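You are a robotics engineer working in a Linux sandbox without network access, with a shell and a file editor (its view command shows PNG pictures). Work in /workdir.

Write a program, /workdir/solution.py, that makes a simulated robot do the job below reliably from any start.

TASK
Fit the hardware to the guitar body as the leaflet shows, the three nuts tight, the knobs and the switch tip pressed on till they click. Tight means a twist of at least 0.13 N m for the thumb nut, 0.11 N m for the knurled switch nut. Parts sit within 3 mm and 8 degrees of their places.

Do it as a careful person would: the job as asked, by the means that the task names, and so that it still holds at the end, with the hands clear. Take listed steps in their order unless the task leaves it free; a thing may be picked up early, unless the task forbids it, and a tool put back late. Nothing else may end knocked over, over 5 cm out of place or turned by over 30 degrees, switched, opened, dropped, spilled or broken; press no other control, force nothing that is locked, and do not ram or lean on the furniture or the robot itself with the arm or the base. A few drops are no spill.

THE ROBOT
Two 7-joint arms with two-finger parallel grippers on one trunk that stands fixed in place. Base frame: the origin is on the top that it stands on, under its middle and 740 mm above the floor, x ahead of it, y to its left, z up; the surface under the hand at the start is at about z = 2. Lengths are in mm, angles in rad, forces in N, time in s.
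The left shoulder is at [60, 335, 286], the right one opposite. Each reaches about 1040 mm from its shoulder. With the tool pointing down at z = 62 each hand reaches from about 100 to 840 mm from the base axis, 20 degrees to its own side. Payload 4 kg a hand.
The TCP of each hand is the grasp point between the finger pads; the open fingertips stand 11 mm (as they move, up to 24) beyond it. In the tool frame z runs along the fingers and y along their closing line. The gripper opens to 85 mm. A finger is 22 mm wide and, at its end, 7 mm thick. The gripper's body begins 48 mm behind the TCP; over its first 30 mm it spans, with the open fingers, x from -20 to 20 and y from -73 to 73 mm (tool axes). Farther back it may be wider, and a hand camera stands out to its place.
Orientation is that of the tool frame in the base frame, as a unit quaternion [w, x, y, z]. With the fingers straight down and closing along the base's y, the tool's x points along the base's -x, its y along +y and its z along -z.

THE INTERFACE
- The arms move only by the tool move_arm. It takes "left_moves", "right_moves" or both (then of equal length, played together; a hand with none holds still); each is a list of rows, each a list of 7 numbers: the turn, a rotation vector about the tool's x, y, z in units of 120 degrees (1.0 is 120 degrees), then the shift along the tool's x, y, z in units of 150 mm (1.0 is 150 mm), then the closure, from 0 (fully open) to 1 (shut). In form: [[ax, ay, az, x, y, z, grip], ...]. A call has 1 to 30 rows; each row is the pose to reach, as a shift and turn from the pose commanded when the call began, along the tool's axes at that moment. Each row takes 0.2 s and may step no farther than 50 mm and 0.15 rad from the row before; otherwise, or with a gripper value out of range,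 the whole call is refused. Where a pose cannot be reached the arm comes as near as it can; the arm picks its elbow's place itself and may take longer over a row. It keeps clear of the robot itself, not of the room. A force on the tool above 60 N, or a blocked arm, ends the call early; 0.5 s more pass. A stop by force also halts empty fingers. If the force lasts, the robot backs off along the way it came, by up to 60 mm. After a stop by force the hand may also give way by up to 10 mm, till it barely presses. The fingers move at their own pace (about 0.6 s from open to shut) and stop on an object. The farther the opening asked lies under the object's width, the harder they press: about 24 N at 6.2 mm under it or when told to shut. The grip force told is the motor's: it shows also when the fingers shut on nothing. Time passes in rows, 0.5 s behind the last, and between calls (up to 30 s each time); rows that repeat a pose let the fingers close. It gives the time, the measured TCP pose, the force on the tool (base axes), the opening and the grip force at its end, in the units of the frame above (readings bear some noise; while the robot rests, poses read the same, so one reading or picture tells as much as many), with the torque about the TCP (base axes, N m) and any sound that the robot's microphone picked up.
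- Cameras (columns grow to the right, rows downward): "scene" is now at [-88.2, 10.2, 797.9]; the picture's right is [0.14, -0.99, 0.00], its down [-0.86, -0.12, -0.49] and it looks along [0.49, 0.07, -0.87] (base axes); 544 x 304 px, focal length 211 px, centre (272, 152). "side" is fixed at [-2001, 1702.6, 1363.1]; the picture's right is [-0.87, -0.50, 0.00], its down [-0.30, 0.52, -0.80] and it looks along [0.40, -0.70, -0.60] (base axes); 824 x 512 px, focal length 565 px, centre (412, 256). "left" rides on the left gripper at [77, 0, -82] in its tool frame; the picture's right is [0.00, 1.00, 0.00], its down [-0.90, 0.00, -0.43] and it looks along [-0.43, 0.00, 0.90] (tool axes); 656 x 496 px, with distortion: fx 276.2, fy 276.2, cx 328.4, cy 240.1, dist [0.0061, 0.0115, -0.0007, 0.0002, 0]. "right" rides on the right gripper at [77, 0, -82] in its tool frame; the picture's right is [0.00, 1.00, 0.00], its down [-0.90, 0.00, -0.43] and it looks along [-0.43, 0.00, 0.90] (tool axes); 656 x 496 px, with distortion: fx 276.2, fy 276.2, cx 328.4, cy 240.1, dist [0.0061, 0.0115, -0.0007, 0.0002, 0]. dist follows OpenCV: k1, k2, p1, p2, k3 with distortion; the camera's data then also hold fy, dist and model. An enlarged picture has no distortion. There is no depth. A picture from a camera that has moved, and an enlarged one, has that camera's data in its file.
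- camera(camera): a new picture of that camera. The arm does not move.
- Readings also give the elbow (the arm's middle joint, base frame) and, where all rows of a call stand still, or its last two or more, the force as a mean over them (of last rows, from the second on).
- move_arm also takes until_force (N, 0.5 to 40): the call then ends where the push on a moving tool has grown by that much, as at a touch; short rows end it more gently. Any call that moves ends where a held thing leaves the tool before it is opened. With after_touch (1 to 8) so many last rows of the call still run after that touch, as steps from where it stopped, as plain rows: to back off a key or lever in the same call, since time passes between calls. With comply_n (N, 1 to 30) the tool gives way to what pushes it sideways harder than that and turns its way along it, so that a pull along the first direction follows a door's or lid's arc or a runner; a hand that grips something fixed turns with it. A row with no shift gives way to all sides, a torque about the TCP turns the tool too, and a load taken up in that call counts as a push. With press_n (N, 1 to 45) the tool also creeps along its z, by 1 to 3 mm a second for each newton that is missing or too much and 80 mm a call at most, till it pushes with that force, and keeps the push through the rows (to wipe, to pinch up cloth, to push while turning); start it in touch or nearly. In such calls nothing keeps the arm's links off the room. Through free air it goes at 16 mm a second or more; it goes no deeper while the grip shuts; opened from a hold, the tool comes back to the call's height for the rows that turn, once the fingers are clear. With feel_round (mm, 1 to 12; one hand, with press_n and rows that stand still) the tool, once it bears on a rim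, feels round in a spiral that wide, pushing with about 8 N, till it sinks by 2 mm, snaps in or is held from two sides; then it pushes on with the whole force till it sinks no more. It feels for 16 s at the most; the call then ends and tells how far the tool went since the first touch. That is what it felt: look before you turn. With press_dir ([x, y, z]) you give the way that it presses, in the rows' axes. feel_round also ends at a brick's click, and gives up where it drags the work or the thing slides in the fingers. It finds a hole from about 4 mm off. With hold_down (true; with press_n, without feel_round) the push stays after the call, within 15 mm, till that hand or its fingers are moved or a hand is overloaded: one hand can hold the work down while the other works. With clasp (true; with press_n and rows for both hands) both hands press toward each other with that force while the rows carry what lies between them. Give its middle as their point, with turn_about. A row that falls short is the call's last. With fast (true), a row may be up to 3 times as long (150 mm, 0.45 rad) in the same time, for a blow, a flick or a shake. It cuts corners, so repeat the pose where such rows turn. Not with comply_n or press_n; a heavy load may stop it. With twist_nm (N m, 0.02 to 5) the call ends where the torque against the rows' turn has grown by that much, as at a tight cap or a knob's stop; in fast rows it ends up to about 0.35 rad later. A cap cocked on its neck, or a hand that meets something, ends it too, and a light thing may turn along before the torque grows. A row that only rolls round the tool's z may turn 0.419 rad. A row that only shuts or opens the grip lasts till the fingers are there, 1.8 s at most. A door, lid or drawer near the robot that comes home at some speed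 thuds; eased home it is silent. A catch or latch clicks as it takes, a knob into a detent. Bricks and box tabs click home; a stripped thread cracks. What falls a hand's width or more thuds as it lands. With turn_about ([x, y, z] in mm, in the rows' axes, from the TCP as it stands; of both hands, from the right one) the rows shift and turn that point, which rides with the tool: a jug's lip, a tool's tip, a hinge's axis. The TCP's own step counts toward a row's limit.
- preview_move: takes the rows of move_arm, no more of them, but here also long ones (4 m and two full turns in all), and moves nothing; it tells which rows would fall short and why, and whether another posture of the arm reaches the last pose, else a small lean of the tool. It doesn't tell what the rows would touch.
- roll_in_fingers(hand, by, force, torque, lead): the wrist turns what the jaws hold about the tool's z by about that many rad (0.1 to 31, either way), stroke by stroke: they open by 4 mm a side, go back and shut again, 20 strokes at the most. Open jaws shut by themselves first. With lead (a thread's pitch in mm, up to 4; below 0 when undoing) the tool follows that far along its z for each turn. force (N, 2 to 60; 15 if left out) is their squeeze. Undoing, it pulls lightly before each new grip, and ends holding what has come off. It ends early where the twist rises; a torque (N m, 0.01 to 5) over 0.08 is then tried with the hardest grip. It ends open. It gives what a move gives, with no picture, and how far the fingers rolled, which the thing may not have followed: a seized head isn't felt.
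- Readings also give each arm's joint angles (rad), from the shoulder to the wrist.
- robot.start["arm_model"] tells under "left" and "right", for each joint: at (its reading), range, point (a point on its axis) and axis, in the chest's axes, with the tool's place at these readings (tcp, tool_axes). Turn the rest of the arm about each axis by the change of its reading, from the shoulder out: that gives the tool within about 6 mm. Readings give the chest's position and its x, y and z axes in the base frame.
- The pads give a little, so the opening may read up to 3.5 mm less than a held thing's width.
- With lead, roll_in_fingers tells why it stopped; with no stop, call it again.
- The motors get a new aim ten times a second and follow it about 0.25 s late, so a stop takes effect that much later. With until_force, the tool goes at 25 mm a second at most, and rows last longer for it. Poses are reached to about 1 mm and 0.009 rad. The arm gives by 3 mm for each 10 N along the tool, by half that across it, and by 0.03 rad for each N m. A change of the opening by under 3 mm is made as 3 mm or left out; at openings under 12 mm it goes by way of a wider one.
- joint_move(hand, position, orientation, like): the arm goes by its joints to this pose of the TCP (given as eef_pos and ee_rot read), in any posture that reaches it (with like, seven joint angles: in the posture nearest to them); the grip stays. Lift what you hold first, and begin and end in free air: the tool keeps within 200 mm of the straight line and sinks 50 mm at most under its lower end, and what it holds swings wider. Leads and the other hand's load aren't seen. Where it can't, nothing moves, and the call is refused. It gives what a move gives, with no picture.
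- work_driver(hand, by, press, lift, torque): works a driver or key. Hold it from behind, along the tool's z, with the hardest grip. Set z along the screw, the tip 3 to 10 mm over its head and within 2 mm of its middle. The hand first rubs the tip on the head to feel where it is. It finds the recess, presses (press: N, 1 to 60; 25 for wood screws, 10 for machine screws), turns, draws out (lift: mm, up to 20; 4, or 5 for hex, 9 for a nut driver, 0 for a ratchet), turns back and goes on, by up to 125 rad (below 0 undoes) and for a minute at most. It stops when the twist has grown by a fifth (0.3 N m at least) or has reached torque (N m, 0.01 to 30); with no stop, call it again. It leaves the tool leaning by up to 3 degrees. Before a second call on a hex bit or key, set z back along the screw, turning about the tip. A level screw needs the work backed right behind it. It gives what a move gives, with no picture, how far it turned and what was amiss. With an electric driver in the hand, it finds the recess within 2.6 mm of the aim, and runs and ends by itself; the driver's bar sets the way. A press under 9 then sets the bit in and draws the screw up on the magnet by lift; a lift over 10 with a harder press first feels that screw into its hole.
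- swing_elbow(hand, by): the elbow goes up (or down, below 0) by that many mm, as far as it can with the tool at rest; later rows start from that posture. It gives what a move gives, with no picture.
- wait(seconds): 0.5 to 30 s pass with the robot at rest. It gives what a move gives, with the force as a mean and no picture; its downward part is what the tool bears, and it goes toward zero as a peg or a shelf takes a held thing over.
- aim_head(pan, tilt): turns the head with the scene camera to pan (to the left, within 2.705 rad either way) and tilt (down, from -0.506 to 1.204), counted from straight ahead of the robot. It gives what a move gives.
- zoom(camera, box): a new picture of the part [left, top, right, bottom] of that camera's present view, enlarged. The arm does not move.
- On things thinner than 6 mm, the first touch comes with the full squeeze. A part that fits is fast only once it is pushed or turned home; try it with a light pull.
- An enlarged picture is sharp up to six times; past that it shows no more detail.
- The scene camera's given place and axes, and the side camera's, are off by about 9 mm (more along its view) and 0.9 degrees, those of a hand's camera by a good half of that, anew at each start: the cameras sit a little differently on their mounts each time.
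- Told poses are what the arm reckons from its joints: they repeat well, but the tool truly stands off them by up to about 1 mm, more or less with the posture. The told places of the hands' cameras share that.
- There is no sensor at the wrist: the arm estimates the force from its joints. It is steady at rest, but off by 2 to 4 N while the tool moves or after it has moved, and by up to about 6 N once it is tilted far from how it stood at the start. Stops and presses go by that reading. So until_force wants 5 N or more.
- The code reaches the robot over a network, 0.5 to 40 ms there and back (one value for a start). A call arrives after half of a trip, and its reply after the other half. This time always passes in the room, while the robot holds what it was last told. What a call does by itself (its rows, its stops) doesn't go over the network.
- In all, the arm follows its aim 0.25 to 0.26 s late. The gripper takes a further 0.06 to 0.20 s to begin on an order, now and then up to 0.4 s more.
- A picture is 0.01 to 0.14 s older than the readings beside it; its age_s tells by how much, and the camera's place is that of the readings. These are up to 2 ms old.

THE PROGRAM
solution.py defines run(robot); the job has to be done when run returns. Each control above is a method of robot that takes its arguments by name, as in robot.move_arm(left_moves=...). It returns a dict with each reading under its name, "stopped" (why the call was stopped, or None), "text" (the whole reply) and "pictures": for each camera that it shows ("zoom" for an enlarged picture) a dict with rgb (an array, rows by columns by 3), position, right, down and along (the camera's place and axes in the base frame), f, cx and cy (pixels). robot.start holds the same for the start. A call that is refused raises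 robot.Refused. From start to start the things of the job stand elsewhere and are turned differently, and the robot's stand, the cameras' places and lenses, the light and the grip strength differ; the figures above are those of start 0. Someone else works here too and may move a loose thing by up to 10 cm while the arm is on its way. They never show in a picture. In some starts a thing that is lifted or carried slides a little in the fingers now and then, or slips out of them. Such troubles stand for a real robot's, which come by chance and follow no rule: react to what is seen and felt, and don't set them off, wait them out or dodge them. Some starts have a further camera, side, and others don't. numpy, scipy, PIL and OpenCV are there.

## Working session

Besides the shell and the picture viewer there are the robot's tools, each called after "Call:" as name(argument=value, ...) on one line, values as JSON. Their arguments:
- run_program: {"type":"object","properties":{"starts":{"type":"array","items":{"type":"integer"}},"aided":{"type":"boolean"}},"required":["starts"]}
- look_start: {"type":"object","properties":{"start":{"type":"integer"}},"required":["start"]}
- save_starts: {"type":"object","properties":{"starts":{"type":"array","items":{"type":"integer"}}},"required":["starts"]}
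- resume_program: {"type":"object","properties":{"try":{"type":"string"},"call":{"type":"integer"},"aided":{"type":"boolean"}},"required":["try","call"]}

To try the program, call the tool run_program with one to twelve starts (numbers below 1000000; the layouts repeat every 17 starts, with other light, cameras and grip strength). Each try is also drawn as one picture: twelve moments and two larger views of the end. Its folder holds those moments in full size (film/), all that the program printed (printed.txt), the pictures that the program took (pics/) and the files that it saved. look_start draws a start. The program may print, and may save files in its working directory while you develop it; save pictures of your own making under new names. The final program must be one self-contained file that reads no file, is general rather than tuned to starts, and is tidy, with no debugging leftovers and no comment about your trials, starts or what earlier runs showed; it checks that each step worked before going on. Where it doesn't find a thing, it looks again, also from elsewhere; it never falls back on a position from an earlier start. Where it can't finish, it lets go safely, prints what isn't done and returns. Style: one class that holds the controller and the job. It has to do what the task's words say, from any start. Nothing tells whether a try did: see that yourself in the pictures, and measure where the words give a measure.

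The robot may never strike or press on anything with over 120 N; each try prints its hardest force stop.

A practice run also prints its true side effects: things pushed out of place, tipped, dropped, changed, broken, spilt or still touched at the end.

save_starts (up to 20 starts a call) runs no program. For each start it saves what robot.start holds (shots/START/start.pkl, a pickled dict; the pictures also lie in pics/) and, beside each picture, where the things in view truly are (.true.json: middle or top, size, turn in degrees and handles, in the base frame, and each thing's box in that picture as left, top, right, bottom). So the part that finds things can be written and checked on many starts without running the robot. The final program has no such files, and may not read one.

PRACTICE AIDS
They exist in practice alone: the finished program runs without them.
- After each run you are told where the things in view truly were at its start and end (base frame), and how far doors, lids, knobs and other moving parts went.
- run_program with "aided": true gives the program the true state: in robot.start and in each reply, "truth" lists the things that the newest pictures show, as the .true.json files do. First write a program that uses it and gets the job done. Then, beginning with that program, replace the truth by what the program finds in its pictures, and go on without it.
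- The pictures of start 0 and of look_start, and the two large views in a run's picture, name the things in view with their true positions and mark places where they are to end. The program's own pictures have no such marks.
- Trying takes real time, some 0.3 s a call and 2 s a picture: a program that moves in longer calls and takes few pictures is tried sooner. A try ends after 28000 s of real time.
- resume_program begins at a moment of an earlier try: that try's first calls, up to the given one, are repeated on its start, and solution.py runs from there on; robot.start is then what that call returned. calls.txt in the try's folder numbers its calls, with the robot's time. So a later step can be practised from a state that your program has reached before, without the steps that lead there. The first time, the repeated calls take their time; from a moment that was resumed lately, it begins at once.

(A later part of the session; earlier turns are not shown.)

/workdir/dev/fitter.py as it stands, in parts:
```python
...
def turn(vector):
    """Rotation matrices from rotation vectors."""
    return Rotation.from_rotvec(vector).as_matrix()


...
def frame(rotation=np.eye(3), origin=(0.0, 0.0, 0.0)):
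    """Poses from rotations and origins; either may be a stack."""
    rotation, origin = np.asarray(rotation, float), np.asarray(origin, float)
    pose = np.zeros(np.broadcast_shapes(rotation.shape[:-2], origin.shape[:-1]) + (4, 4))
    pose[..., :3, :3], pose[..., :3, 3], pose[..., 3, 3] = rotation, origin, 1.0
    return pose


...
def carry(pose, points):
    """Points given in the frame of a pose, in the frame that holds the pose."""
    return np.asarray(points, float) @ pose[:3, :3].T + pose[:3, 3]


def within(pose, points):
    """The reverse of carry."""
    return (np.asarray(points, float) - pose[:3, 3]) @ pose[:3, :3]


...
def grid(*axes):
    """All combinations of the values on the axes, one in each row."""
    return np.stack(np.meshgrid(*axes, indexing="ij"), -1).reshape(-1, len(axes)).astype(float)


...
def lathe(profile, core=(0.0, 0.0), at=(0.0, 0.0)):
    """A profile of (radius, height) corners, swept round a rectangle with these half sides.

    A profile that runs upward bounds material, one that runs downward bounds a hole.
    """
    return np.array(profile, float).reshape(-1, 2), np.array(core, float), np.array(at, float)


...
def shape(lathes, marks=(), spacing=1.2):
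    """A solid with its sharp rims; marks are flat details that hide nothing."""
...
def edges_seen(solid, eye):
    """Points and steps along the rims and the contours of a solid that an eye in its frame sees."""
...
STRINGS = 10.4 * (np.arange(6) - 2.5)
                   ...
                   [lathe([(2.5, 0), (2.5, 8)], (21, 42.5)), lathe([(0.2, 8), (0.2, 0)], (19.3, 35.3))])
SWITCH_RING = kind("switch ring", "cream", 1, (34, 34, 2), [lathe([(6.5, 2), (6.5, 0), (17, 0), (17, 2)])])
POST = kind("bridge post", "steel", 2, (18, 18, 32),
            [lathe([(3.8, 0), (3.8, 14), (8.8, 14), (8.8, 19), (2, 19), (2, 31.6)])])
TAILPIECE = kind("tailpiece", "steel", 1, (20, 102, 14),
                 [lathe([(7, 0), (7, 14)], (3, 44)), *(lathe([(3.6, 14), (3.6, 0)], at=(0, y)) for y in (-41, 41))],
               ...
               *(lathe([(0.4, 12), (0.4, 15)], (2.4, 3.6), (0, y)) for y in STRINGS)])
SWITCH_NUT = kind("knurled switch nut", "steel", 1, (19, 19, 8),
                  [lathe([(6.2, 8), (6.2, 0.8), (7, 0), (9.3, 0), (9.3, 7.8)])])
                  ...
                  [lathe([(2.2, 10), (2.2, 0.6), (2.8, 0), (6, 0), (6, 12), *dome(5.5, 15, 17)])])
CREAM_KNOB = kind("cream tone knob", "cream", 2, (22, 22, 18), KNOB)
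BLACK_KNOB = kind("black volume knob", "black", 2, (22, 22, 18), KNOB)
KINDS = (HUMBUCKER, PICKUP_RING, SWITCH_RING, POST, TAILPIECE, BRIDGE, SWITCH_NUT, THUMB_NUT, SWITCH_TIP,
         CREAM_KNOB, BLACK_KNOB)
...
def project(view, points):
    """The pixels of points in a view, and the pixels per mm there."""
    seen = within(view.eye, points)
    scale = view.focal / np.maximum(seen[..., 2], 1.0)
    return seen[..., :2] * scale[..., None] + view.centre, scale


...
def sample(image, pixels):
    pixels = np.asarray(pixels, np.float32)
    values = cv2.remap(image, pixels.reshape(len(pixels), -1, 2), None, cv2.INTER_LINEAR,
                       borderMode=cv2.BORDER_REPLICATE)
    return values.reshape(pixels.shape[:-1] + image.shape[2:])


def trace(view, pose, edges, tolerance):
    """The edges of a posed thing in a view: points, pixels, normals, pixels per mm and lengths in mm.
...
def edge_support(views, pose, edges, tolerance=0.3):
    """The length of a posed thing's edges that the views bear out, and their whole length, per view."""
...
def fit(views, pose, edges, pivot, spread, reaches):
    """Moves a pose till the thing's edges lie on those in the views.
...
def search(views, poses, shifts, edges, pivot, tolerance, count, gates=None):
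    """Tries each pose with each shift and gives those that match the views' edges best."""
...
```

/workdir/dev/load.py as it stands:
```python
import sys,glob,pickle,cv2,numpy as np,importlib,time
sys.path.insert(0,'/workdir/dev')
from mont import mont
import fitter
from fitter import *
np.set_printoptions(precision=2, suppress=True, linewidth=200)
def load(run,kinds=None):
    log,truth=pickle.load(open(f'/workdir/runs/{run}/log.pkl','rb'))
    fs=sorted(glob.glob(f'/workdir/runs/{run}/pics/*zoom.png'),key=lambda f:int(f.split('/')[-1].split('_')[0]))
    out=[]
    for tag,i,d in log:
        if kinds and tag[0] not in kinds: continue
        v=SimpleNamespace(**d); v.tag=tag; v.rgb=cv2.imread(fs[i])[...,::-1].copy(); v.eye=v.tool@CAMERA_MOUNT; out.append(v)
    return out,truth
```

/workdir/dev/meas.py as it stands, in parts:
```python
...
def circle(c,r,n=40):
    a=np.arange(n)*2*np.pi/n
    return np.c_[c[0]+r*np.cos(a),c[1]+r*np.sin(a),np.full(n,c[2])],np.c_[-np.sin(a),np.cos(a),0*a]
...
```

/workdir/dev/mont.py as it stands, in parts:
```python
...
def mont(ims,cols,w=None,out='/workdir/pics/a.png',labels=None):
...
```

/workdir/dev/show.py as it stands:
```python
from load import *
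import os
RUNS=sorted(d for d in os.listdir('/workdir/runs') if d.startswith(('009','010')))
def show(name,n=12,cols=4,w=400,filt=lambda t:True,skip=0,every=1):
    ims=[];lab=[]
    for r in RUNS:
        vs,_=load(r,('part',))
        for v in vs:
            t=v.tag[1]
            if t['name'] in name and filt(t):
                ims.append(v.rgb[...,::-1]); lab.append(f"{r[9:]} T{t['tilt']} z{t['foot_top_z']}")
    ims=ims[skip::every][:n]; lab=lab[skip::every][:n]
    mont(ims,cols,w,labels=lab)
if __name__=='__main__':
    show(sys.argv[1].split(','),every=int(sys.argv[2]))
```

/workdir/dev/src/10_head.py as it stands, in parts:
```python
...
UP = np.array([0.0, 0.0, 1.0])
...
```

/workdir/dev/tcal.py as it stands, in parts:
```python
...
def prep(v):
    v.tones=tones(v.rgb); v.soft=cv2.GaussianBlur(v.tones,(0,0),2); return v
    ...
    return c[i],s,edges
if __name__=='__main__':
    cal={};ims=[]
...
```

View /workdir/pics/a.png

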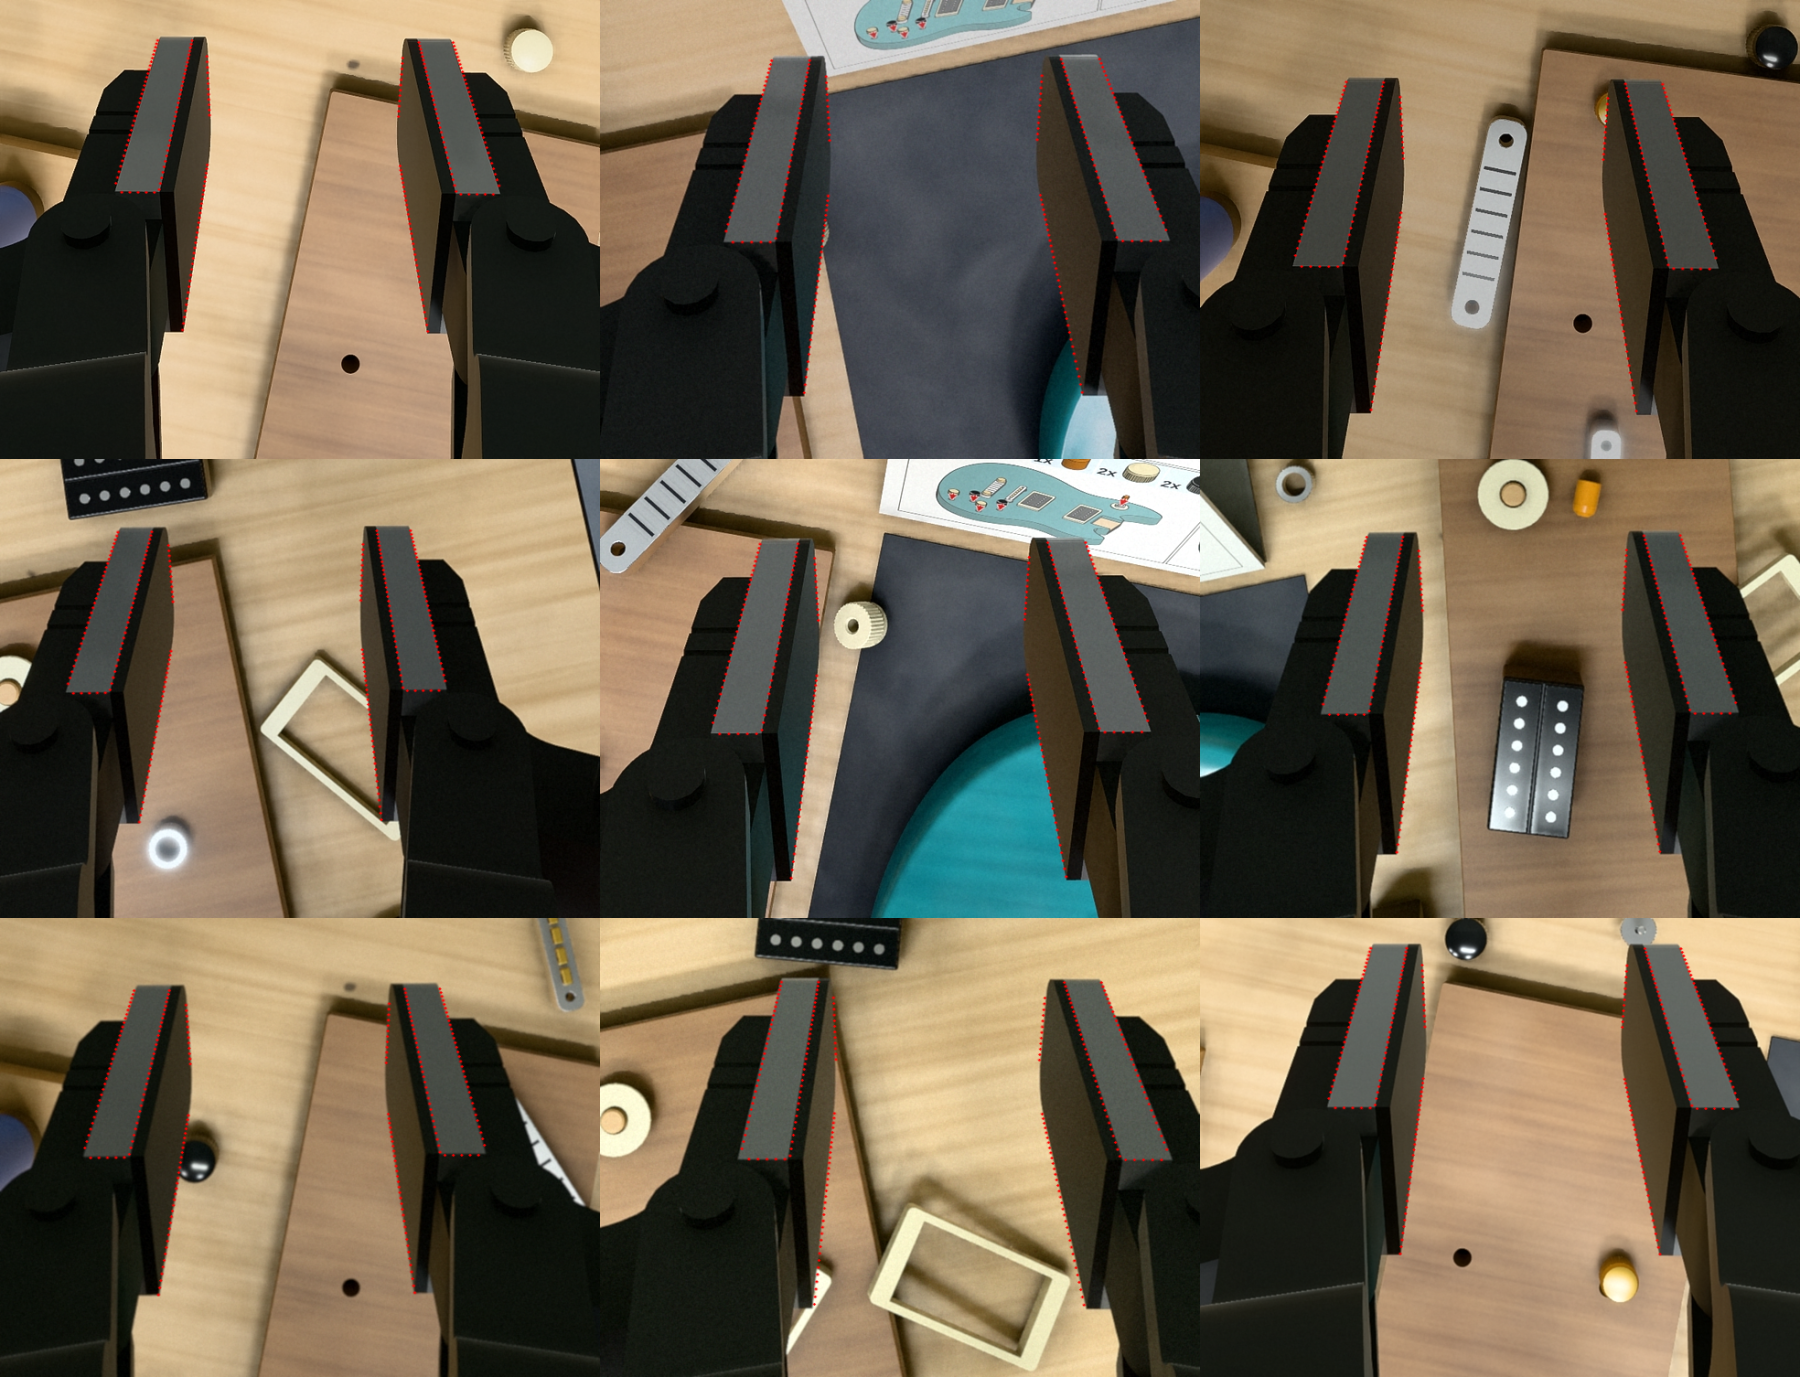

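```bash
cd /workdir/dev; cat > tparts.py <<'EOF'
from show import *
from tcal import prep,draw
from multiprocessing import Pool
cal=pickle.load(open('/workdir/dev/cal010.pkl','rb'))
KN={k.name:k for k in KINDS}
def groups(r):
    V,_=load(r,('part',)); G={}
    for v in V:
        v.eye=v.tool@cal[r,v.hand]; G.setdefault((v.tag[1]['name'],tuple(v.tag[1]['centre'])),[]).append(v)
    return list(G.values())
def attitudes(k):
    if k.round:
        L=[]
        for tilt in np.radians(np.arange(0,181,15)):
            n=max(1,int(round(24*np.sin(tilt))))
            L+=[turn(a*UP)@turn([tilt,0,0]) for a in np.arange(n)*2*np.pi/n]
        return np.array(L)
    L=[]
    for roll,pitches,span in((0,(0,14,-14,28,-28),180),(25,(0,15,-15),360),(90,(0,14,-14),360),(180,(0,14,-14),180)):
        for p in pitches:
            L+=[turn(np.radians(a)*UP)@turn([np.radians(p),0,0])@turn([0,np.radians(roll),0]) for a in np.arange(0,span,6)]
    return np.array(L)
def edges_of(k): return lambda v,pose:edges_seen(k.solid,within(pose,v.eye[:3,3]))
def find(vs,k,P,levels=(1,18)):
    A=attitudes(k); low=np.array([(k.skin@a[2]).min() for a in A]); e=edges_of(k)
    tol=0.6+k.size.max()/45
    c=[]
    for lv in levels:
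        o=np.r_[P[:2],0]-(A@k.middle)*[1,1,0]; o[:,2]=lv-low
        sh=grid(np.arange(-14,14.1,tol*.9),np.arange(-14,14.1,tol*.9),[0])
        c+=search(vs,frame(A,o),sh,e,k.middle,tol,8)
    c=[fit(vs,p,e,k.middle,[5,5,3,.2,.2,.2],[1.5*tol,tol,tol*.6,.6,.4,.3]) for p in c]
    s=np.array([edge_support(vs,p,e) for p in c])
    m=s[:,0]-0.3*s[:,1]; o=np.argsort(-m)
    return [(c[i],m[i],s[i]) for i in o]
def tilt(p): return np.degrees(np.arccos(np.clip(p[2,2],-1,1)))
def job(a):
    r,names=a; out=[]
    for vs in groups(r):
        t=vs[0].tag[1]; k=KN[t['name']]
        if names and t['name'] not in names: continue
        for v in vs: prep(v)
        t0=time.time(); res=find(vs,k,vs[0].tag[2]); p,m,s=res[0]
        d=carry(p,k.middle)-t['centre']
        alt=[x[1] for x in res if x[0][:3,2]@p[:3,2]<0.8]
        bad=np.abs(d).max()>2 or abs(tilt(p)-t['tilt'])>6
        out.append((r,t,p,bad,f"{r[9:]:4s}{t['name'][:12]:13s} n{len(vs)} T{t['tilt']:3d} est{tilt(p):4.0f} d{d} m{m:.0f} alt{max(alt,default=0):.0f} {s[0]:.0f}/{s[1]:.0f} {time.time()-t0:.1f}s"))
    return out
def crop(v,im,c,k,w=300):
    u,sc=project(v,np.array(c,float)); s=int(k.size.max()*sc*1.2+14*sc)
    return cv2.resize(cv2.getRectSubPix(im,(s,s),tuple(map(float,u))),(w,w),interpolation=cv2.INTER_CUBIC)
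if __name__=='__main__':
    names=sys.argv[1].split(',') if len(sys.argv)>1 else None
    with Pool(2) as P: R=sum(P.map(job,[(r,names) for r in RUNS],1),[])
    pickle.dump(R,open('res.pkl','wb'))
    print(len(R),'bad',sum(x[3] for x in R))
    for x in sorted(R,key=lambda x:x[1]['name']):
        if x[3]: print(x[4])
EOF
export OMP_NUM_THREADS=1 OPENBLAS_NUM_THREADS=1; time python3 tparts.py
```

```text
226 bad 74
0   black volume  n2 T  7 est  16 d[-0.35 -0.65  0.54] m46 alt8 84/128 2.3s
14  black volume  n2 T  0 est  11 d[-0.39  1.    0.05] m41 alt19 79/128 2.4s
126 black volume  n2 T  0 est  11 d[-0.85 -0.17  0.74] m46 alt7 84/128 2.3s
144 black volume  n2 T  0 est  11 d[1.35 1.41 0.26] m44 alt13 81/123 2.4s
162 black volume  n2 T  0 est  10 d[0.15 1.09 0.02] m41 alt11 79/127 4.2s
18  black volume  n2 T  0 est  10 d[0.66 1.5  0.09] m46 alt19 87/136 2.4s
198 black volume  n2 T  0 est  15 d[0.59 1.22 0.  ] m37 alt5 77/133 2.3s
54  black volume  n2 T  0 est  11 d[-0.28 -0.18  0.22] m44 alt3 81/124 4.1s
72  black volume  n2 T  0 est   9 d[-0.1  -0.2  -0.47] m45 alt3 86/137 2.2s
0   bridge        n1 T  0 est   2 d[-0.94  0.57 -3.16] m237 alt0 419/607 5.9s
90  bridge        n3 T 90 est 102 d[-0.13 -2.07  0.86] m68 alt60 177/363 15.4s
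126 bridge post   n2 T  0 est   4 d[-0.52 -0.73  2.08] m28 alt16 59/103 1.9s
144 bridge post   n2 T  0 est   5 d[1.12 0.37 2.27] m32 alt-6 64/107 1.8s
162 bridge post   n3 T 71 est  72 d[ 0.16  3.78 -0.02] m33 alt11 71/126 3.1s
216 bridge post   n2 T  0 est   1 d[-0.68  1.14  2.38] m28 alt-8 58/103 1.8s
216 bridge post   n2 T  0 est   4 d[0.   0.44 2.32] m34 alt-6 66/106 1.9s
36  bridge post   n2 T  0 est   3 d[ 0.86 -0.22  2.16] m35 alt19 67/107 1.9s
54  bridge post   n2 T  0 est   3 d[-1.18  0.12  2.33] m31 alt20 63/105 3.3s
90  bridge post   n2 T  5 est   6 d[-0.32 -0.58  2.05] m29 alt-2 60/102 2.9s
90  bridge post   n2 T  0 est   2 d[-0.13 -0.35  2.07] m27 alt0 58/103 1.6s
0   cream tone k  n2 T  0 est   9 d[-0.69  0.37  0.32] m39 alt-9 79/131 2.3s
0   cream tone k  n2 T  0 est  11 d[-0.4   0.43  0.57] m38 alt-7 77/129 2.5s
14  cream tone k  n2 T  0 est   8 d[-0.18  0.02  0.27] m41 alt-1 81/134 2.4s
108 cream tone k  n2 T  0 est   9 d[0.22 0.2  0.79] m42 alt0 82/132 2.4s
108 cream tone k  n2 T  0 est  10 d[ 1.64 -0.08  0.33] m40 alt0 77/125 2.3s
126 cream tone k  n1 T  0 est   2 d[ 1.   -0.16  2.69] m61 alt0 102/138 1.2s
144 cream tone k  n2 T  0 est  11 d[ 1.12 -0.26  0.5 ] m41 alt0 80/131 2.4s
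144 cream tone k  n2 T  0 est  10 d[ 1.35 -0.3   0.38] m41 alt0 81/132 2.3s
162 cream tone k  n2 T  0 est   9 d[0.82 0.71 0.62] m38 alt0 78/131 2.4s
180 cream tone k  n2 T  0 est   9 d[-1.18 -0.94 -0.45] m32 alt0 72/134 2.5s
198 cream tone k  n2 T  0 est   9 d[ 0.1  -0.87  0.21] m39 alt-6 77/127 2.3s
198 cream tone k  n2 T  0 est   9 d[-0.26  0.15  1.24] m40 alt0 80/134 2.4s
216 cream tone k  n2 T  0 est   9 d[-0.79  0.44  0.01] m40 alt-5 77/124 2.3s
36  cream tone k  n1 T  0 est   2 d[ 1.58 -1.21  2.66] m52 alt0 93/136 1.3s
36  cream tone k  n2 T  0 est  10 d[ 1.19 -1.22 -0.26] m40 alt0 78/128 2.5s
54  cream tone k  n2 T  0 est  11 d[-0.88  0.68  1.8 ] m39 alt1 78/130 4.0s
54  cream tone k  n2 T  0 est   7 d[-0.75  0.05  1.03] m39 alt0 77/126 4.1s
72  cream tone k  n2 T  0 est   8 d[-0.41 -0.42  0.41] m38 alt-11 78/134 2.3s
90  cream tone k  n2 T  0 est  11 d[-0.49  0.14  1.3 ] m37 alt-8 77/131 3.8s
90  cream tone k  n2 T  0 est  10 d[0.08 0.35 1.1 ] m38 alt0 75/125 2.1s
0   humbucker     n2 T  0 est   0 d[ 0.02  0.56 -2.92] m172 alt172 328/520 6.1s
14  humbucker     n2 T  0 est   0 d[-0.03  0.76 -2.26] m143 alt135 292/498 6.1s
14  humbucker     n2 T  0 est   1 d[ 0.02  0.21 -2.84] m130 alt111 258/425 6.1s
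108 humbucker     n2 T  0 est 179 d[ 0.71 -0.59 -2.97] m146 alt141 235/298 6.3s
108 humbucker     n2 T  0 est 178 d[ 0.3   0.7  -2.99] m148 alt146 239/305 6.8s
126 humbucker     n2 T  0 est   0 d[-0.49  0.49 -2.82] m168 alt163 314/485 6.2s
144 humbucker     n2 T  0 est   1 d[ 0.75 -0.3  -2.68] m148 alt125 283/448 6.3s
144 humbucker     n2 T  0 est   1 d[ 0.66 -0.09 -2.59] m157 alt152 302/483 6.3s
162 humbucker     n2 T  0 est   0 d[ 1.07  0.33 -2.19] m137 alt130 282/483 6.2s
180 humbucker     n2 T  0 est 180 d[-0.4   0.29 -3.5 ] m131 alt129 221/302 6.1s
198 humbucker     n2 T 21 est  16 d[-0.46 -0.02 -4.02] m116 alt41 254/461 6.1s
216 humbucker     n2 T  0 est 179 d[ 0.28  0.73 -2.86] m130 alt118 226/322 6.0s
216 humbucker     n2 T  0 est   1 d[-0.01 -0.16 -2.42] m108 alt95 234/421 6.1s
36  humbucker     n2 T  0 est   1 d[ 0.28 -0.27 -2.52] m130 alt99 264/447 6.0s
54  humbucker     n2 T  0 est   0 d[-0.5  -0.23 -2.17] m192 alt160 345/512 10.0s
72  humbucker     n2 T  0 est 179 d[ 0.01 -0.69 -3.09] m135 alt106 214/263 5.5s
72  humbucker     n2 T  0 est 179 d[ 1.   -0.5  -3.04] m139 alt134 228/299 6.0s
90  humbucker     n2 T  0 est 178 d[ 0.24 -0.18 -2.82] m116 alt116 201/281 5.6s
126 pickup ring   n2 T  0 est 179 d[ 0.31 -0.07  0.58] m233 alt233 425/638 6.2s
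126 pickup ring   n2 T  0 est 180 d[-0.37  0.8  -0.67] m337 alt336 542/683 6.0s
144 pickup ring   n2 T  0 est 180 d[ 0.72 -0.06 -0.58] m300 alt299 485/614 6.5s
18  pickup ring   n2 T  0 est 180 d[ 0.56  0.05 -0.39] m355 alt354 544/630 6.4s
18  pickup ring   n2 T  0 est 180 d[0.64 0.19 0.16] m367 alt367 561/647 6.0s
198 pickup ring   n2 T  0 est 180 d[-0.11  0.4  -1.04] m375 alt374 578/677 6.2s
216 pickup ring   n2 T  0 est 180 d[-0.03  0.15 -0.93] m358 alt358 552/647 6.0s
36  pickup ring   n2 T  0 est 180 d[-0.77 -1.01 -0.56] m349 alt348 541/639 6.0s
36  pickup ring   n2 T 12 est 169 d[-0.51  0.06 -0.76] m355 alt354 554/662 5.9s
54  pickup ring   n2 T 20 est 160 d[-0.26 -0.25 -0.77] m373 alt373 572/666 10.4s
72  pickup ring   n2 T  0 est 180 d[ 0.93 -0.97 -0.44] m394 alt392 598/679 10.4s
90  pickup ring   n2 T 14 est 166 d[-0.33  0.04 -0.84] m365 alt364 559/648 5.7s
216 switch tip    n2 T 88 est  86 d[ 0.01 -0.31 -3.02] m23 alt15 46/78 2.0s
72  switch tip    n3 T 88 est  88 d[ 0.14 -0.49 -2.17] m28 alt19 51/76 2.9s
144 thumb nut     n1 T  0 est   2 d[ 1.48 -0.19  2.6 ] m54 alt44 86/106 1.1s
90  thumb nut     n2 T  0 est   1 d[-0.36 -0.95  2.04] m52 alt9 85/109 1.9s
real	8m58.871s
user	16m38.080s
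sys	0m5.275s
```

```bash
cd /workdir/dev; cat > ov.py <<'EOF'
from tparts import *
R=pickle.load(open('res.pkl','rb'))
def cases(name,filt=lambda t:True,n=99):
    out=[]
    for r in RUNS:
        L=[x for x in R if x[0]==r and x[1]['name'] in name and filt(x[1])]
        if not L: continue
        G={(g[0].tag[1]['name'],tuple(g[0].tag[1]['centre'])):g for g in groups(r)}
        for x in L:
            vs=G[x[1]['name'],tuple(x[1]['centre'])]
            if len(vs)>1: out.append(([prep(v) for v in vs],x[1],x[2]))
            if len(out)>=n: return out
    return out
def flat(t,p,k):
    if t['tilt'] not in(0,180): return p,[5,5,3,.2,.2,.2]
    yaw=np.arctan2(p[1,1],p[0,1])-np.pi/2; c=carry(p,k.middle); z=t['foot_top_z'][0]
    A=turn(yaw*UP)@turn([np.radians(t['tilt']),0,0]); c[2]=(1.5 if z==2 else z)+k.middle[2]
    return frame(A,c-A@k.middle),[3,3,.01,1e-4,1e-4,.1]
def big(v,p,k,w=480,pad=6):
    u,sc=project(v,carry(p,k.middle)); s=(k.size.max()*1.15+pad)*sc; f=w/s
    M=np.array([[f,0,w/2-f*u[0]],[0,f,w/2-f*u[1]]]); im=cv2.warpAffine(v.rgb[...,::-1],M,(w,w),flags=cv2.INTER_CUBIC)
    for q in trace(v,p,edges_of(k),0.3)[1]: cv2.circle(im,tuple(((q*f+M[:,2])*16).astype(int)),18,(255,0,255),-1,cv2.LINE_AA,4)
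    return im
if __name__=='__main__':
    ims=[]
    for name,f in(('cream tone knob',lambda t:t['tilt']==0),('cream tone knob',lambda t:80<t['tilt']<100),('cream tone knob',lambda t:t['tilt']>100),('bridge post',lambda t:t['tilt']==0),('bridge post',lambda t:t['tilt']>50),('thumb nut',lambda t:t['tilt']==0),('thumb nut',lambda t:t['tilt']>100),('switch tip',lambda t:1),('knurled switch nut',lambda t:t['tilt']==0),('knurled switch nut',lambda t:t['tilt']==90),('knurled switch nut',lambda t:t['tilt']==180),('switch ring',lambda t:1)):
        k=KN[name]; vs,t,p=cases([name],f,1)[0]; p,sp=flat(t,p,k)
        p=fit(vs,p,edges_of(k),k.middle,sp,[1.5,1,.6,.4,.3]); ims.append(big(vs[-1],p,k))
    mont(ims,4)
EOF
python3 ov.py
```

```text
(no output)
```

View /workdir/pics/a.png

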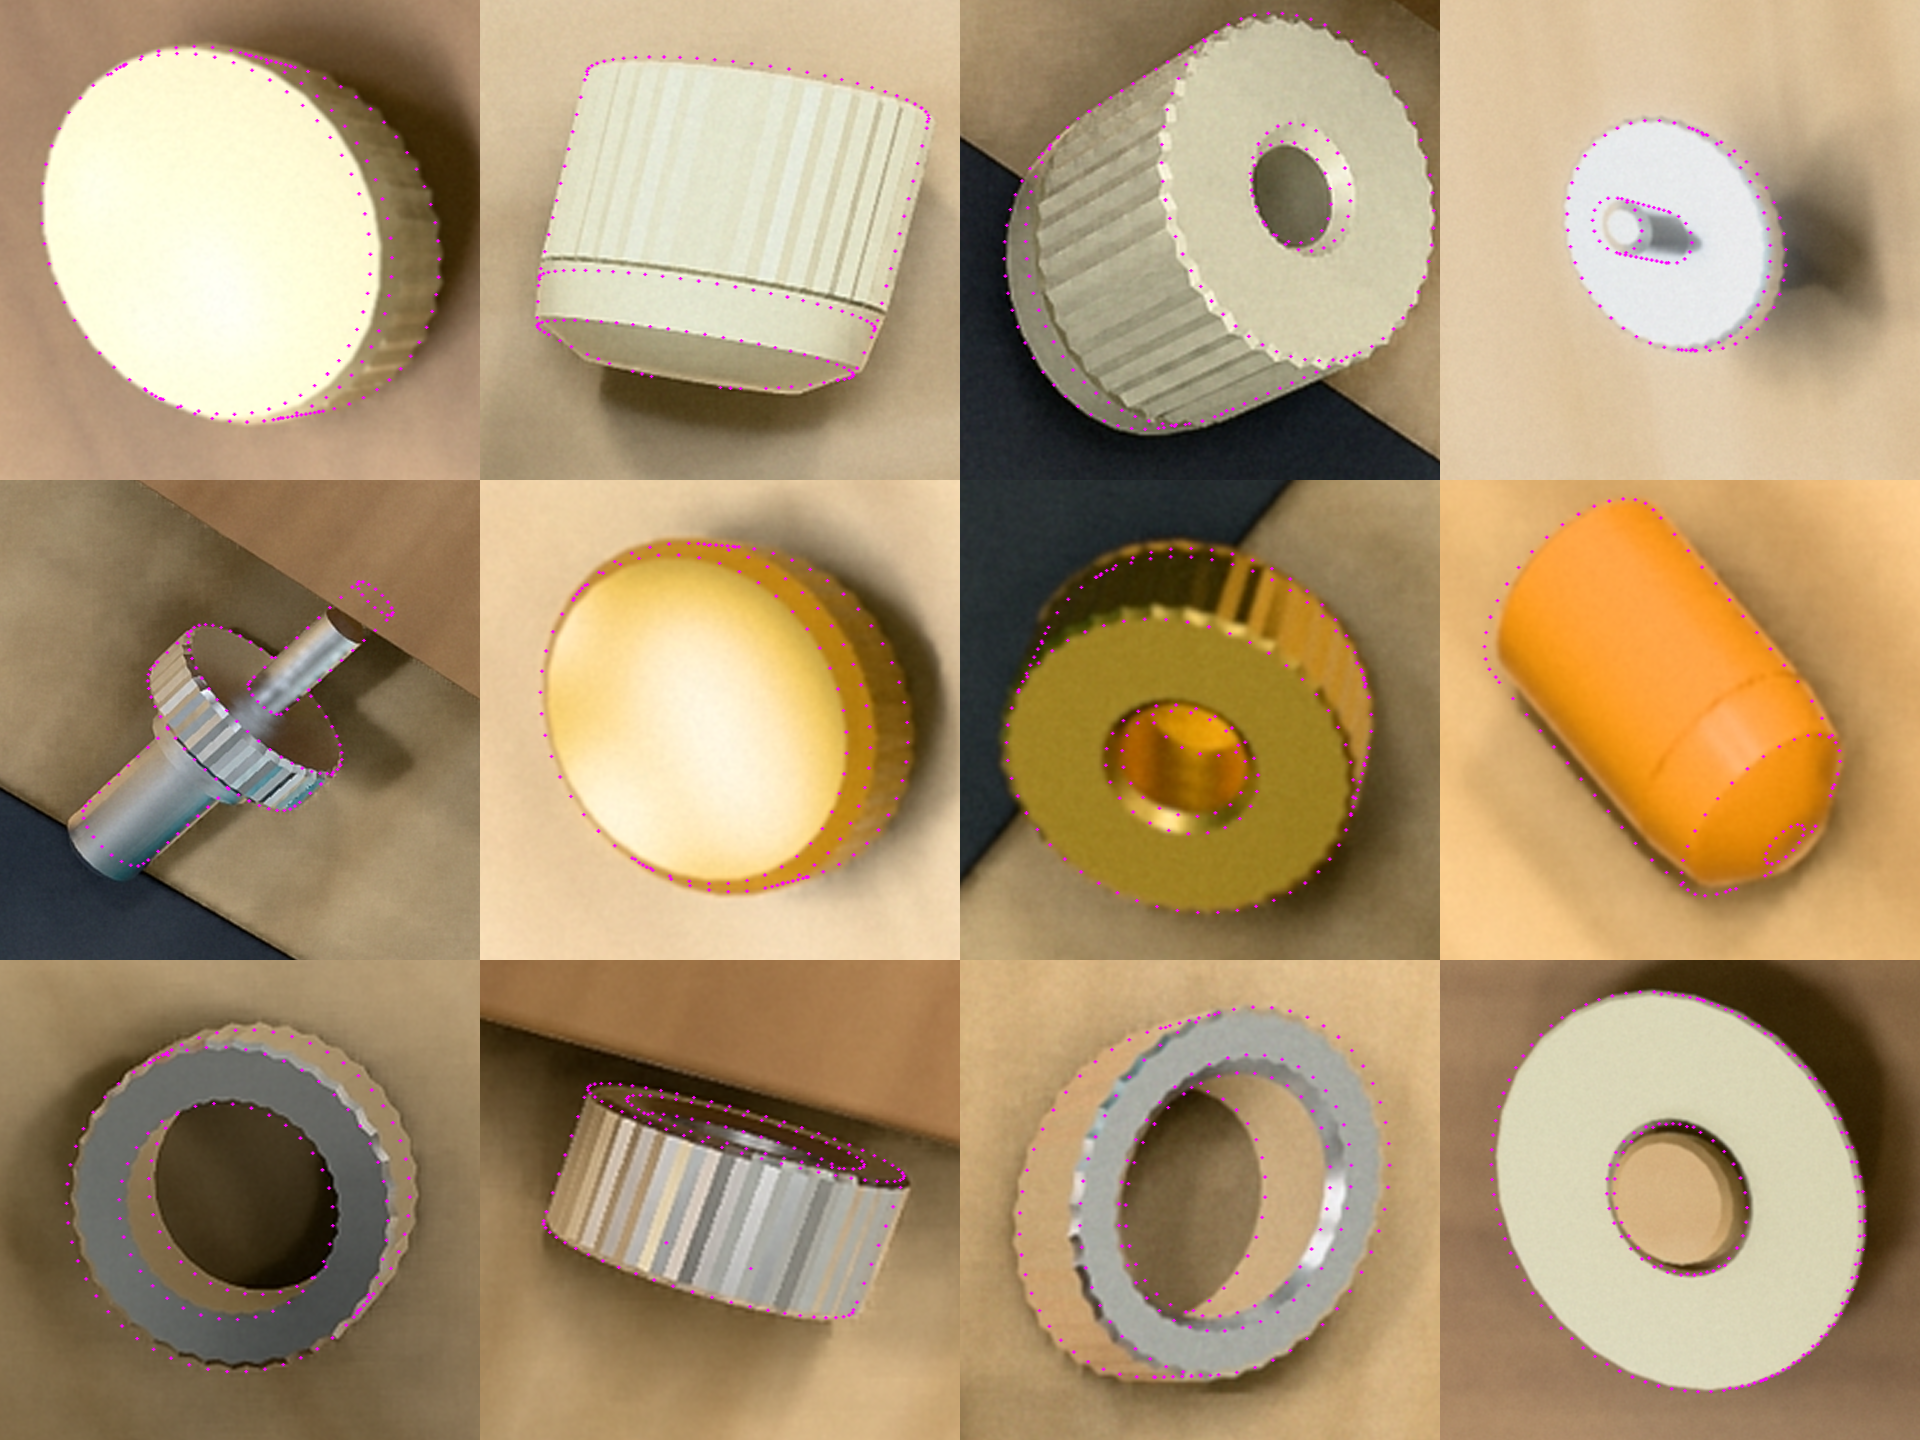

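```bash
cd /workdir/dev; cat > dims.py <<'EOF'
from ov import *
S=STRINGS
MOD={
'knob':(['cream tone knob','black volume knob'],dict(hr=3.1,cz=.8,cr=4,R=10.8,z0=0.3,z1=12.3,r2=10.5,z2=15.5,r3=7,z3=18),
  lambda hr,cz,cr,R,z0,z1,r2,z2,r3,z3:([lathe([(hr,12),(hr,cz),(cr,0),(R,z0),(R,z1),(r2,z2),(r3,z3)])],[])),
'post':(['bridge post'],dict(r0=3.8,z1=16,R=8.8,z2=21,Rt=8.5,rp=2,zt=31.5),
  lambda r0,z1,R,z2,Rt,rp,zt:([lathe([(r0,0),(r0,z1),(R,z1),(Rt,z2),(rp,z2),(rp,zt)])],[])),
'thumb':(['thumb nut'],dict(hr=3.2,cz=.7,cr=3.9,R=8.8,z0=.1,z1=8.5,r2=8.3,z2=10.5,r3=5.5),
  lambda hr,cz,cr,R,z0,z1,r2,z2,r3:([lathe([(hr,8.5),(hr,cz),(cr,0),(R,z0),(R,z1),(r2,z2),(r3,12)])],[])),
'tip':(['switch tip'],dict(hr=2.2,cr=2.8,R=5.9,z1=11.5,r2=5.6,z2=14.6,r3=2.5),
  lambda hr,cr,R,z1,r2,z2,r3:([lathe([(hr,10),(hr,.6),(cr,0),(R,0),(R,z1),(r2,z2),(r3,17)])],[])),
'nut':(['knurled switch nut'],dict(hr=6.1,cz=.8,cr=7,R=9.3,z0=.2,Rt=8.9,zt=7.9),
  lambda hr,cz,cr,R,z0,Rt,zt:([lathe([(hr,8),(hr,cz),(cr,0),(R,z0),(Rt,zt)])],[])),
'sring':(['switch ring'],dict(hr=6.5,R=17,zt=2),lambda hr,R,zt:([lathe([(hr,zt),(hr,0),(R,0),(R,zt)])],[])),
'hum':(['humbucker'],dict(hx=19,hy=35,zt=23.5,pr=2.5,pz=24,px=9.5,pitch=10.4),
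  lambda hx,hy,zt,pr,pz,px,pitch:([lathe([(1,0),(1,zt)],(hx-1,hy-1))],[lathe([(pr,pz)],at=at) for at in grid([-px,px],S/10.4*pitch)])),
'ring':(['pickup ring'],dict(hx=23.5,hy=45,r=2.5,zt=8,ix=19.5,iy=35.5),
  lambda hx,hy,r,zt,ix,iy:([lathe([(r,0),(r,zt)],(hx-r,hy-r)),lathe([(.2,zt),(.2,0)],(ix-.2,iy-.2))],[])),
'tail':(['tailpiece'],dict(hx=10,hy=51,r=7,zt=14,hr=3.6,y=41,sx=8,sy=.8,pitch=10.4),
  lambda hx,hy,r,zt,hr,y,sx,sy,pitch:([lathe([(r,0),(r,zt)],(hx-r,hy-r)),*(lathe([(hr,zt),(hr,0)],at=(0,s*y)) for s in(-1,1))],[lathe([(.1,zt)],(sx-.1,sy-.1),(0,q*pitch/10.4)) for q in S])),
'bridge':(['bridge'],dict(hx=7,hy=44,r=5,zt=12,hr=2.6,y=37,sx=2.8,sy=4,sz=15,pitch=10.4),
  lambda hx,hy,r,zt,hr,y,sx,sy,sz,pitch:([lathe([(r,0),(r,zt)],(hx-r,hy-r)),*(lathe([(hr,zt),(hr,0)],at=(0,s*y)) for s in(-1,1)),*(lathe([(.4,zt),(.4,sz)],(sx-.4,sy-.4),(0,q*pitch/10.4)) for q in S)],[])),
}
def opt(key):
    names,D,f=MOD[key]; k=KN[names[0]]; D=dict(D)
    C=cases(names,lambda t:t['tilt']==0,10)+cases(names,lambda t:t['tilt']>45,7)
    st=[list(flat(t,p,k)) for vs,t,p in C]
    def E(D):
        so=shape(*f(**D),spacing=k.solid.spacing); return lambda v,pose:edges_seen(so,within(pose,v.eye[:3,3]))
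    def ev(D,refit,keep=False):
        e=E(D); tot=0
        for c,s in zip(C,st):
            p=fit(c[0],s[0],e,k.middle,s[1],refit) if refit else s[0]
            if keep: s[0]=p
            a,b=edge_support(c[0],p,e,0.2); tot+=a-0.15*b
        return tot/len(C)
    ev(D,[2,1.5,1,.6,.4,.3],True)
    for step in(.8,.4,.4,.2,.1):
        best=ev(D,[.6,.3],True); best=ev(D,[.4])
        for n in D:
            for sg in(1,-1):
                mv=False
                for _ in range(4):
                    d=step*(.1 if n=='pitch' else 1 if 'z' in n else .4)
                    D2=dict(D); D2[n]+=sg*d; e=ev(D2,[.4])
                    if e>best: best=e; D=D2; mv=True; ev(D,[.4],True)
                    else: break
                if mv: break
    print(key,len(C),'%.1f'%best,' '.join(f'{n}={v:.2f}' for n,v in D.items()),flush=True)
if __name__=='__main__':
    with Pool(2) as P: P.map(opt,sys.argv[1].split(',') if len(sys.argv)>1 else list(MOD),1)
EOF
export OMP_NUM_THREADS=1 OPENBLAS_NUM_THREADS=1; time python3 dims.py
```

```text
post 11 42.3 r0=4.16 z1=16.10 R=8.88 z2=21.00 Rt=8.50 rp=2.04 zt=30.20
thumb 12 71.1 hr=3.20 cz=0.30 cr=3.90 R=8.96 z0=-0.10 z1=8.50 r2=8.06 z2=10.10 r3=5.66
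knob 15 65.7 hr=3.30 cz=2.40 cr=4.32 R=11.04 z0=-0.10 z1=12.00 r2=10.46 z2=15.20 r3=7.20 z3=17.30
tip 7 46.3 hr=2.48 cr=3.68 R=5.58 z1=11.90 r2=5.04 z2=15.00 r3=2.30
nut 9 71.4 hr=6.06 cz=0.70 cr=6.84 R=9.50 z0=0.50 Rt=9.38 zt=6.60
sring 10 111.4 hr=6.70 R=17.00 zt=1.40
hum 11 292.9 hx=18.88 hy=34.88 zt=22.90 pr=2.50 pz=25.40 px=9.38 pitch=10.01
ring 10 410.5 hx=23.50 hy=45.00 r=3.14 zt=7.20 ix=19.54 iy=35.54
tail 11 281.7 hx=10.00 hy=50.92 r=6.92 zt=13.60 hr=3.36 y=41.00 sx=8.12 sy=0.76 pitch=10.41
bridge 11 236.8 hx=7.00 hy=43.92 r=5.08 zt=10.40 hr=2.40 y=36.96 sx=1.84 sy=4.04 sz=14.80 pitch=10.33
real	2m43.015s
user	4m58.875s
sys	0m4.614s
```

```bash
cd /workdir/dev; cat > ortho.py <<'EOF'
from tparts import *
def survey(r):
    V,T=load(r,('survey',))
    for v in V: v.eye=v.tool@cal[r,v.hand]
    return V,T
def ortho(V,by,z=9,res=1.5):
    X,Y=np.meshgrid(np.arange(760,-20,-res),np.arange(by+720,by-720,-res),indexing='ij')
    P=np.dstack([X,Y,0*X+z]); out=np.zeros(X.shape+(3,),np.uint8); best=np.full(X.shape,1e9)
    for v in V:
        u,_=project(v,P); ok=(u>0).all(2)&(u[...,0]<655)&(u[...,1]<501)
        d=np.linalg.norm(P[...,:2]-v.tag[1][:2],axis=2); m=ok&(d<best)
        out[m]=sample(v.rgb,u)[m]; best[m]=d[m]
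    return out[...,::-1]
if __name__=='__main__':
    ims=[];lab=[]
    for r in [RUNS[int(i)] for i in sys.argv[1:]]:
        V,T=survey(r); by=[t for t in T if t['name']=='guitar body'][0]['centre'][1]
        ims.append(ortho(V,by)); lab.append(r)
    mont(ims,2,labels=lab)
    print(sorted({t['name'] for t in T}))
EOF
python3 ortho.py 0 1 4 5 7 8; python3 -c "
import json,glob
for s in range(17):
    T={}
    for f in glob.glob(f'/workdir/shots/{s}/pics/*.true.json'):
        d=json.load(open(f)); d=d if isinstance(d,list) else d.get('things',d)
        for t in d: T[t['name'],tuple(t['centre'])]=t
    print(s,[(t['name'][:9],t['centre'][:2],t['yaw']) for t in T.values() if any(w in t['name'] for w in('leaf','board','body','rack'))],[(t['name'][:9],t['tilt']) for t in T.values() if t.get('tilt',0)>40 and s in(13,15,16)])
"
```

```text
['black volume knob', 'bridge', 'bridge post', 'cream tone knob', 'filter capacitor', 'fuse', 'fuse cap', 'guitar body', 'guitar leaflet', 'humbucker', 'knob board', 'knurled switch nut', 'pickup board', 'pickup ring', 'pilot bulb', 'pilot jewel', 'switch ring', 'switch tip', 'tailpiece', 'thumb nut', 'valve shield']
0 [('guitar bo', [365.0, 7.0], -90.0)] []
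1 [('guitar bo', [329.0, 201.0], -86.0)] []
2 [('guitar bo', [364.0, 7.0], -90.0)] []
3 [('guitar bo', [364.0, 107.0], -90.0)] []
4 [('guitar bo', [350.0, 51.0], -91.0)] []
5 [('guitar bo', [337.0, 51.0], -87.0), ('guitar le', [634.0, 62.0], -91.0), ('knob boar', [273.0, 397.0], -90.0)] []
6 [('guitar bo', [347.0, 104.0], -91.0)] []
7 [('guitar bo', [365.0, 7.0], -90.0)] []
8 [('guitar bo', [283.0, -10.0], -1.0)] []
9 [('guitar bo', [364.0, 7.0], -90.0)] []
10 [('guitar bo', [357.0, -90.0], -93.0)] []
11 [('guitar bo', [364.0, 7.0], -90.0)] []
12 [('guitar bo', [365.0, 7.0], -90.0), ('knob boar', [375.0, 335.0], -90.0), ('guitar le', [635.0, 12.0], -89.0), ('pickup bo', [444.0, -353.0], -103.0)] []
13 [('guitar bo', [344.0, -7.0], -88.0)] [('tailpiece', 90)]
14 [('guitar bo', [220.0, -594.0], 178.0)] []
15 [('guitar bo', [365.0, -93.0], -90.0)] []
16 [('guitar bo', [365.0, -193.0], -90.0)] [('bridge', 90), ('switch ti', 88)]
```

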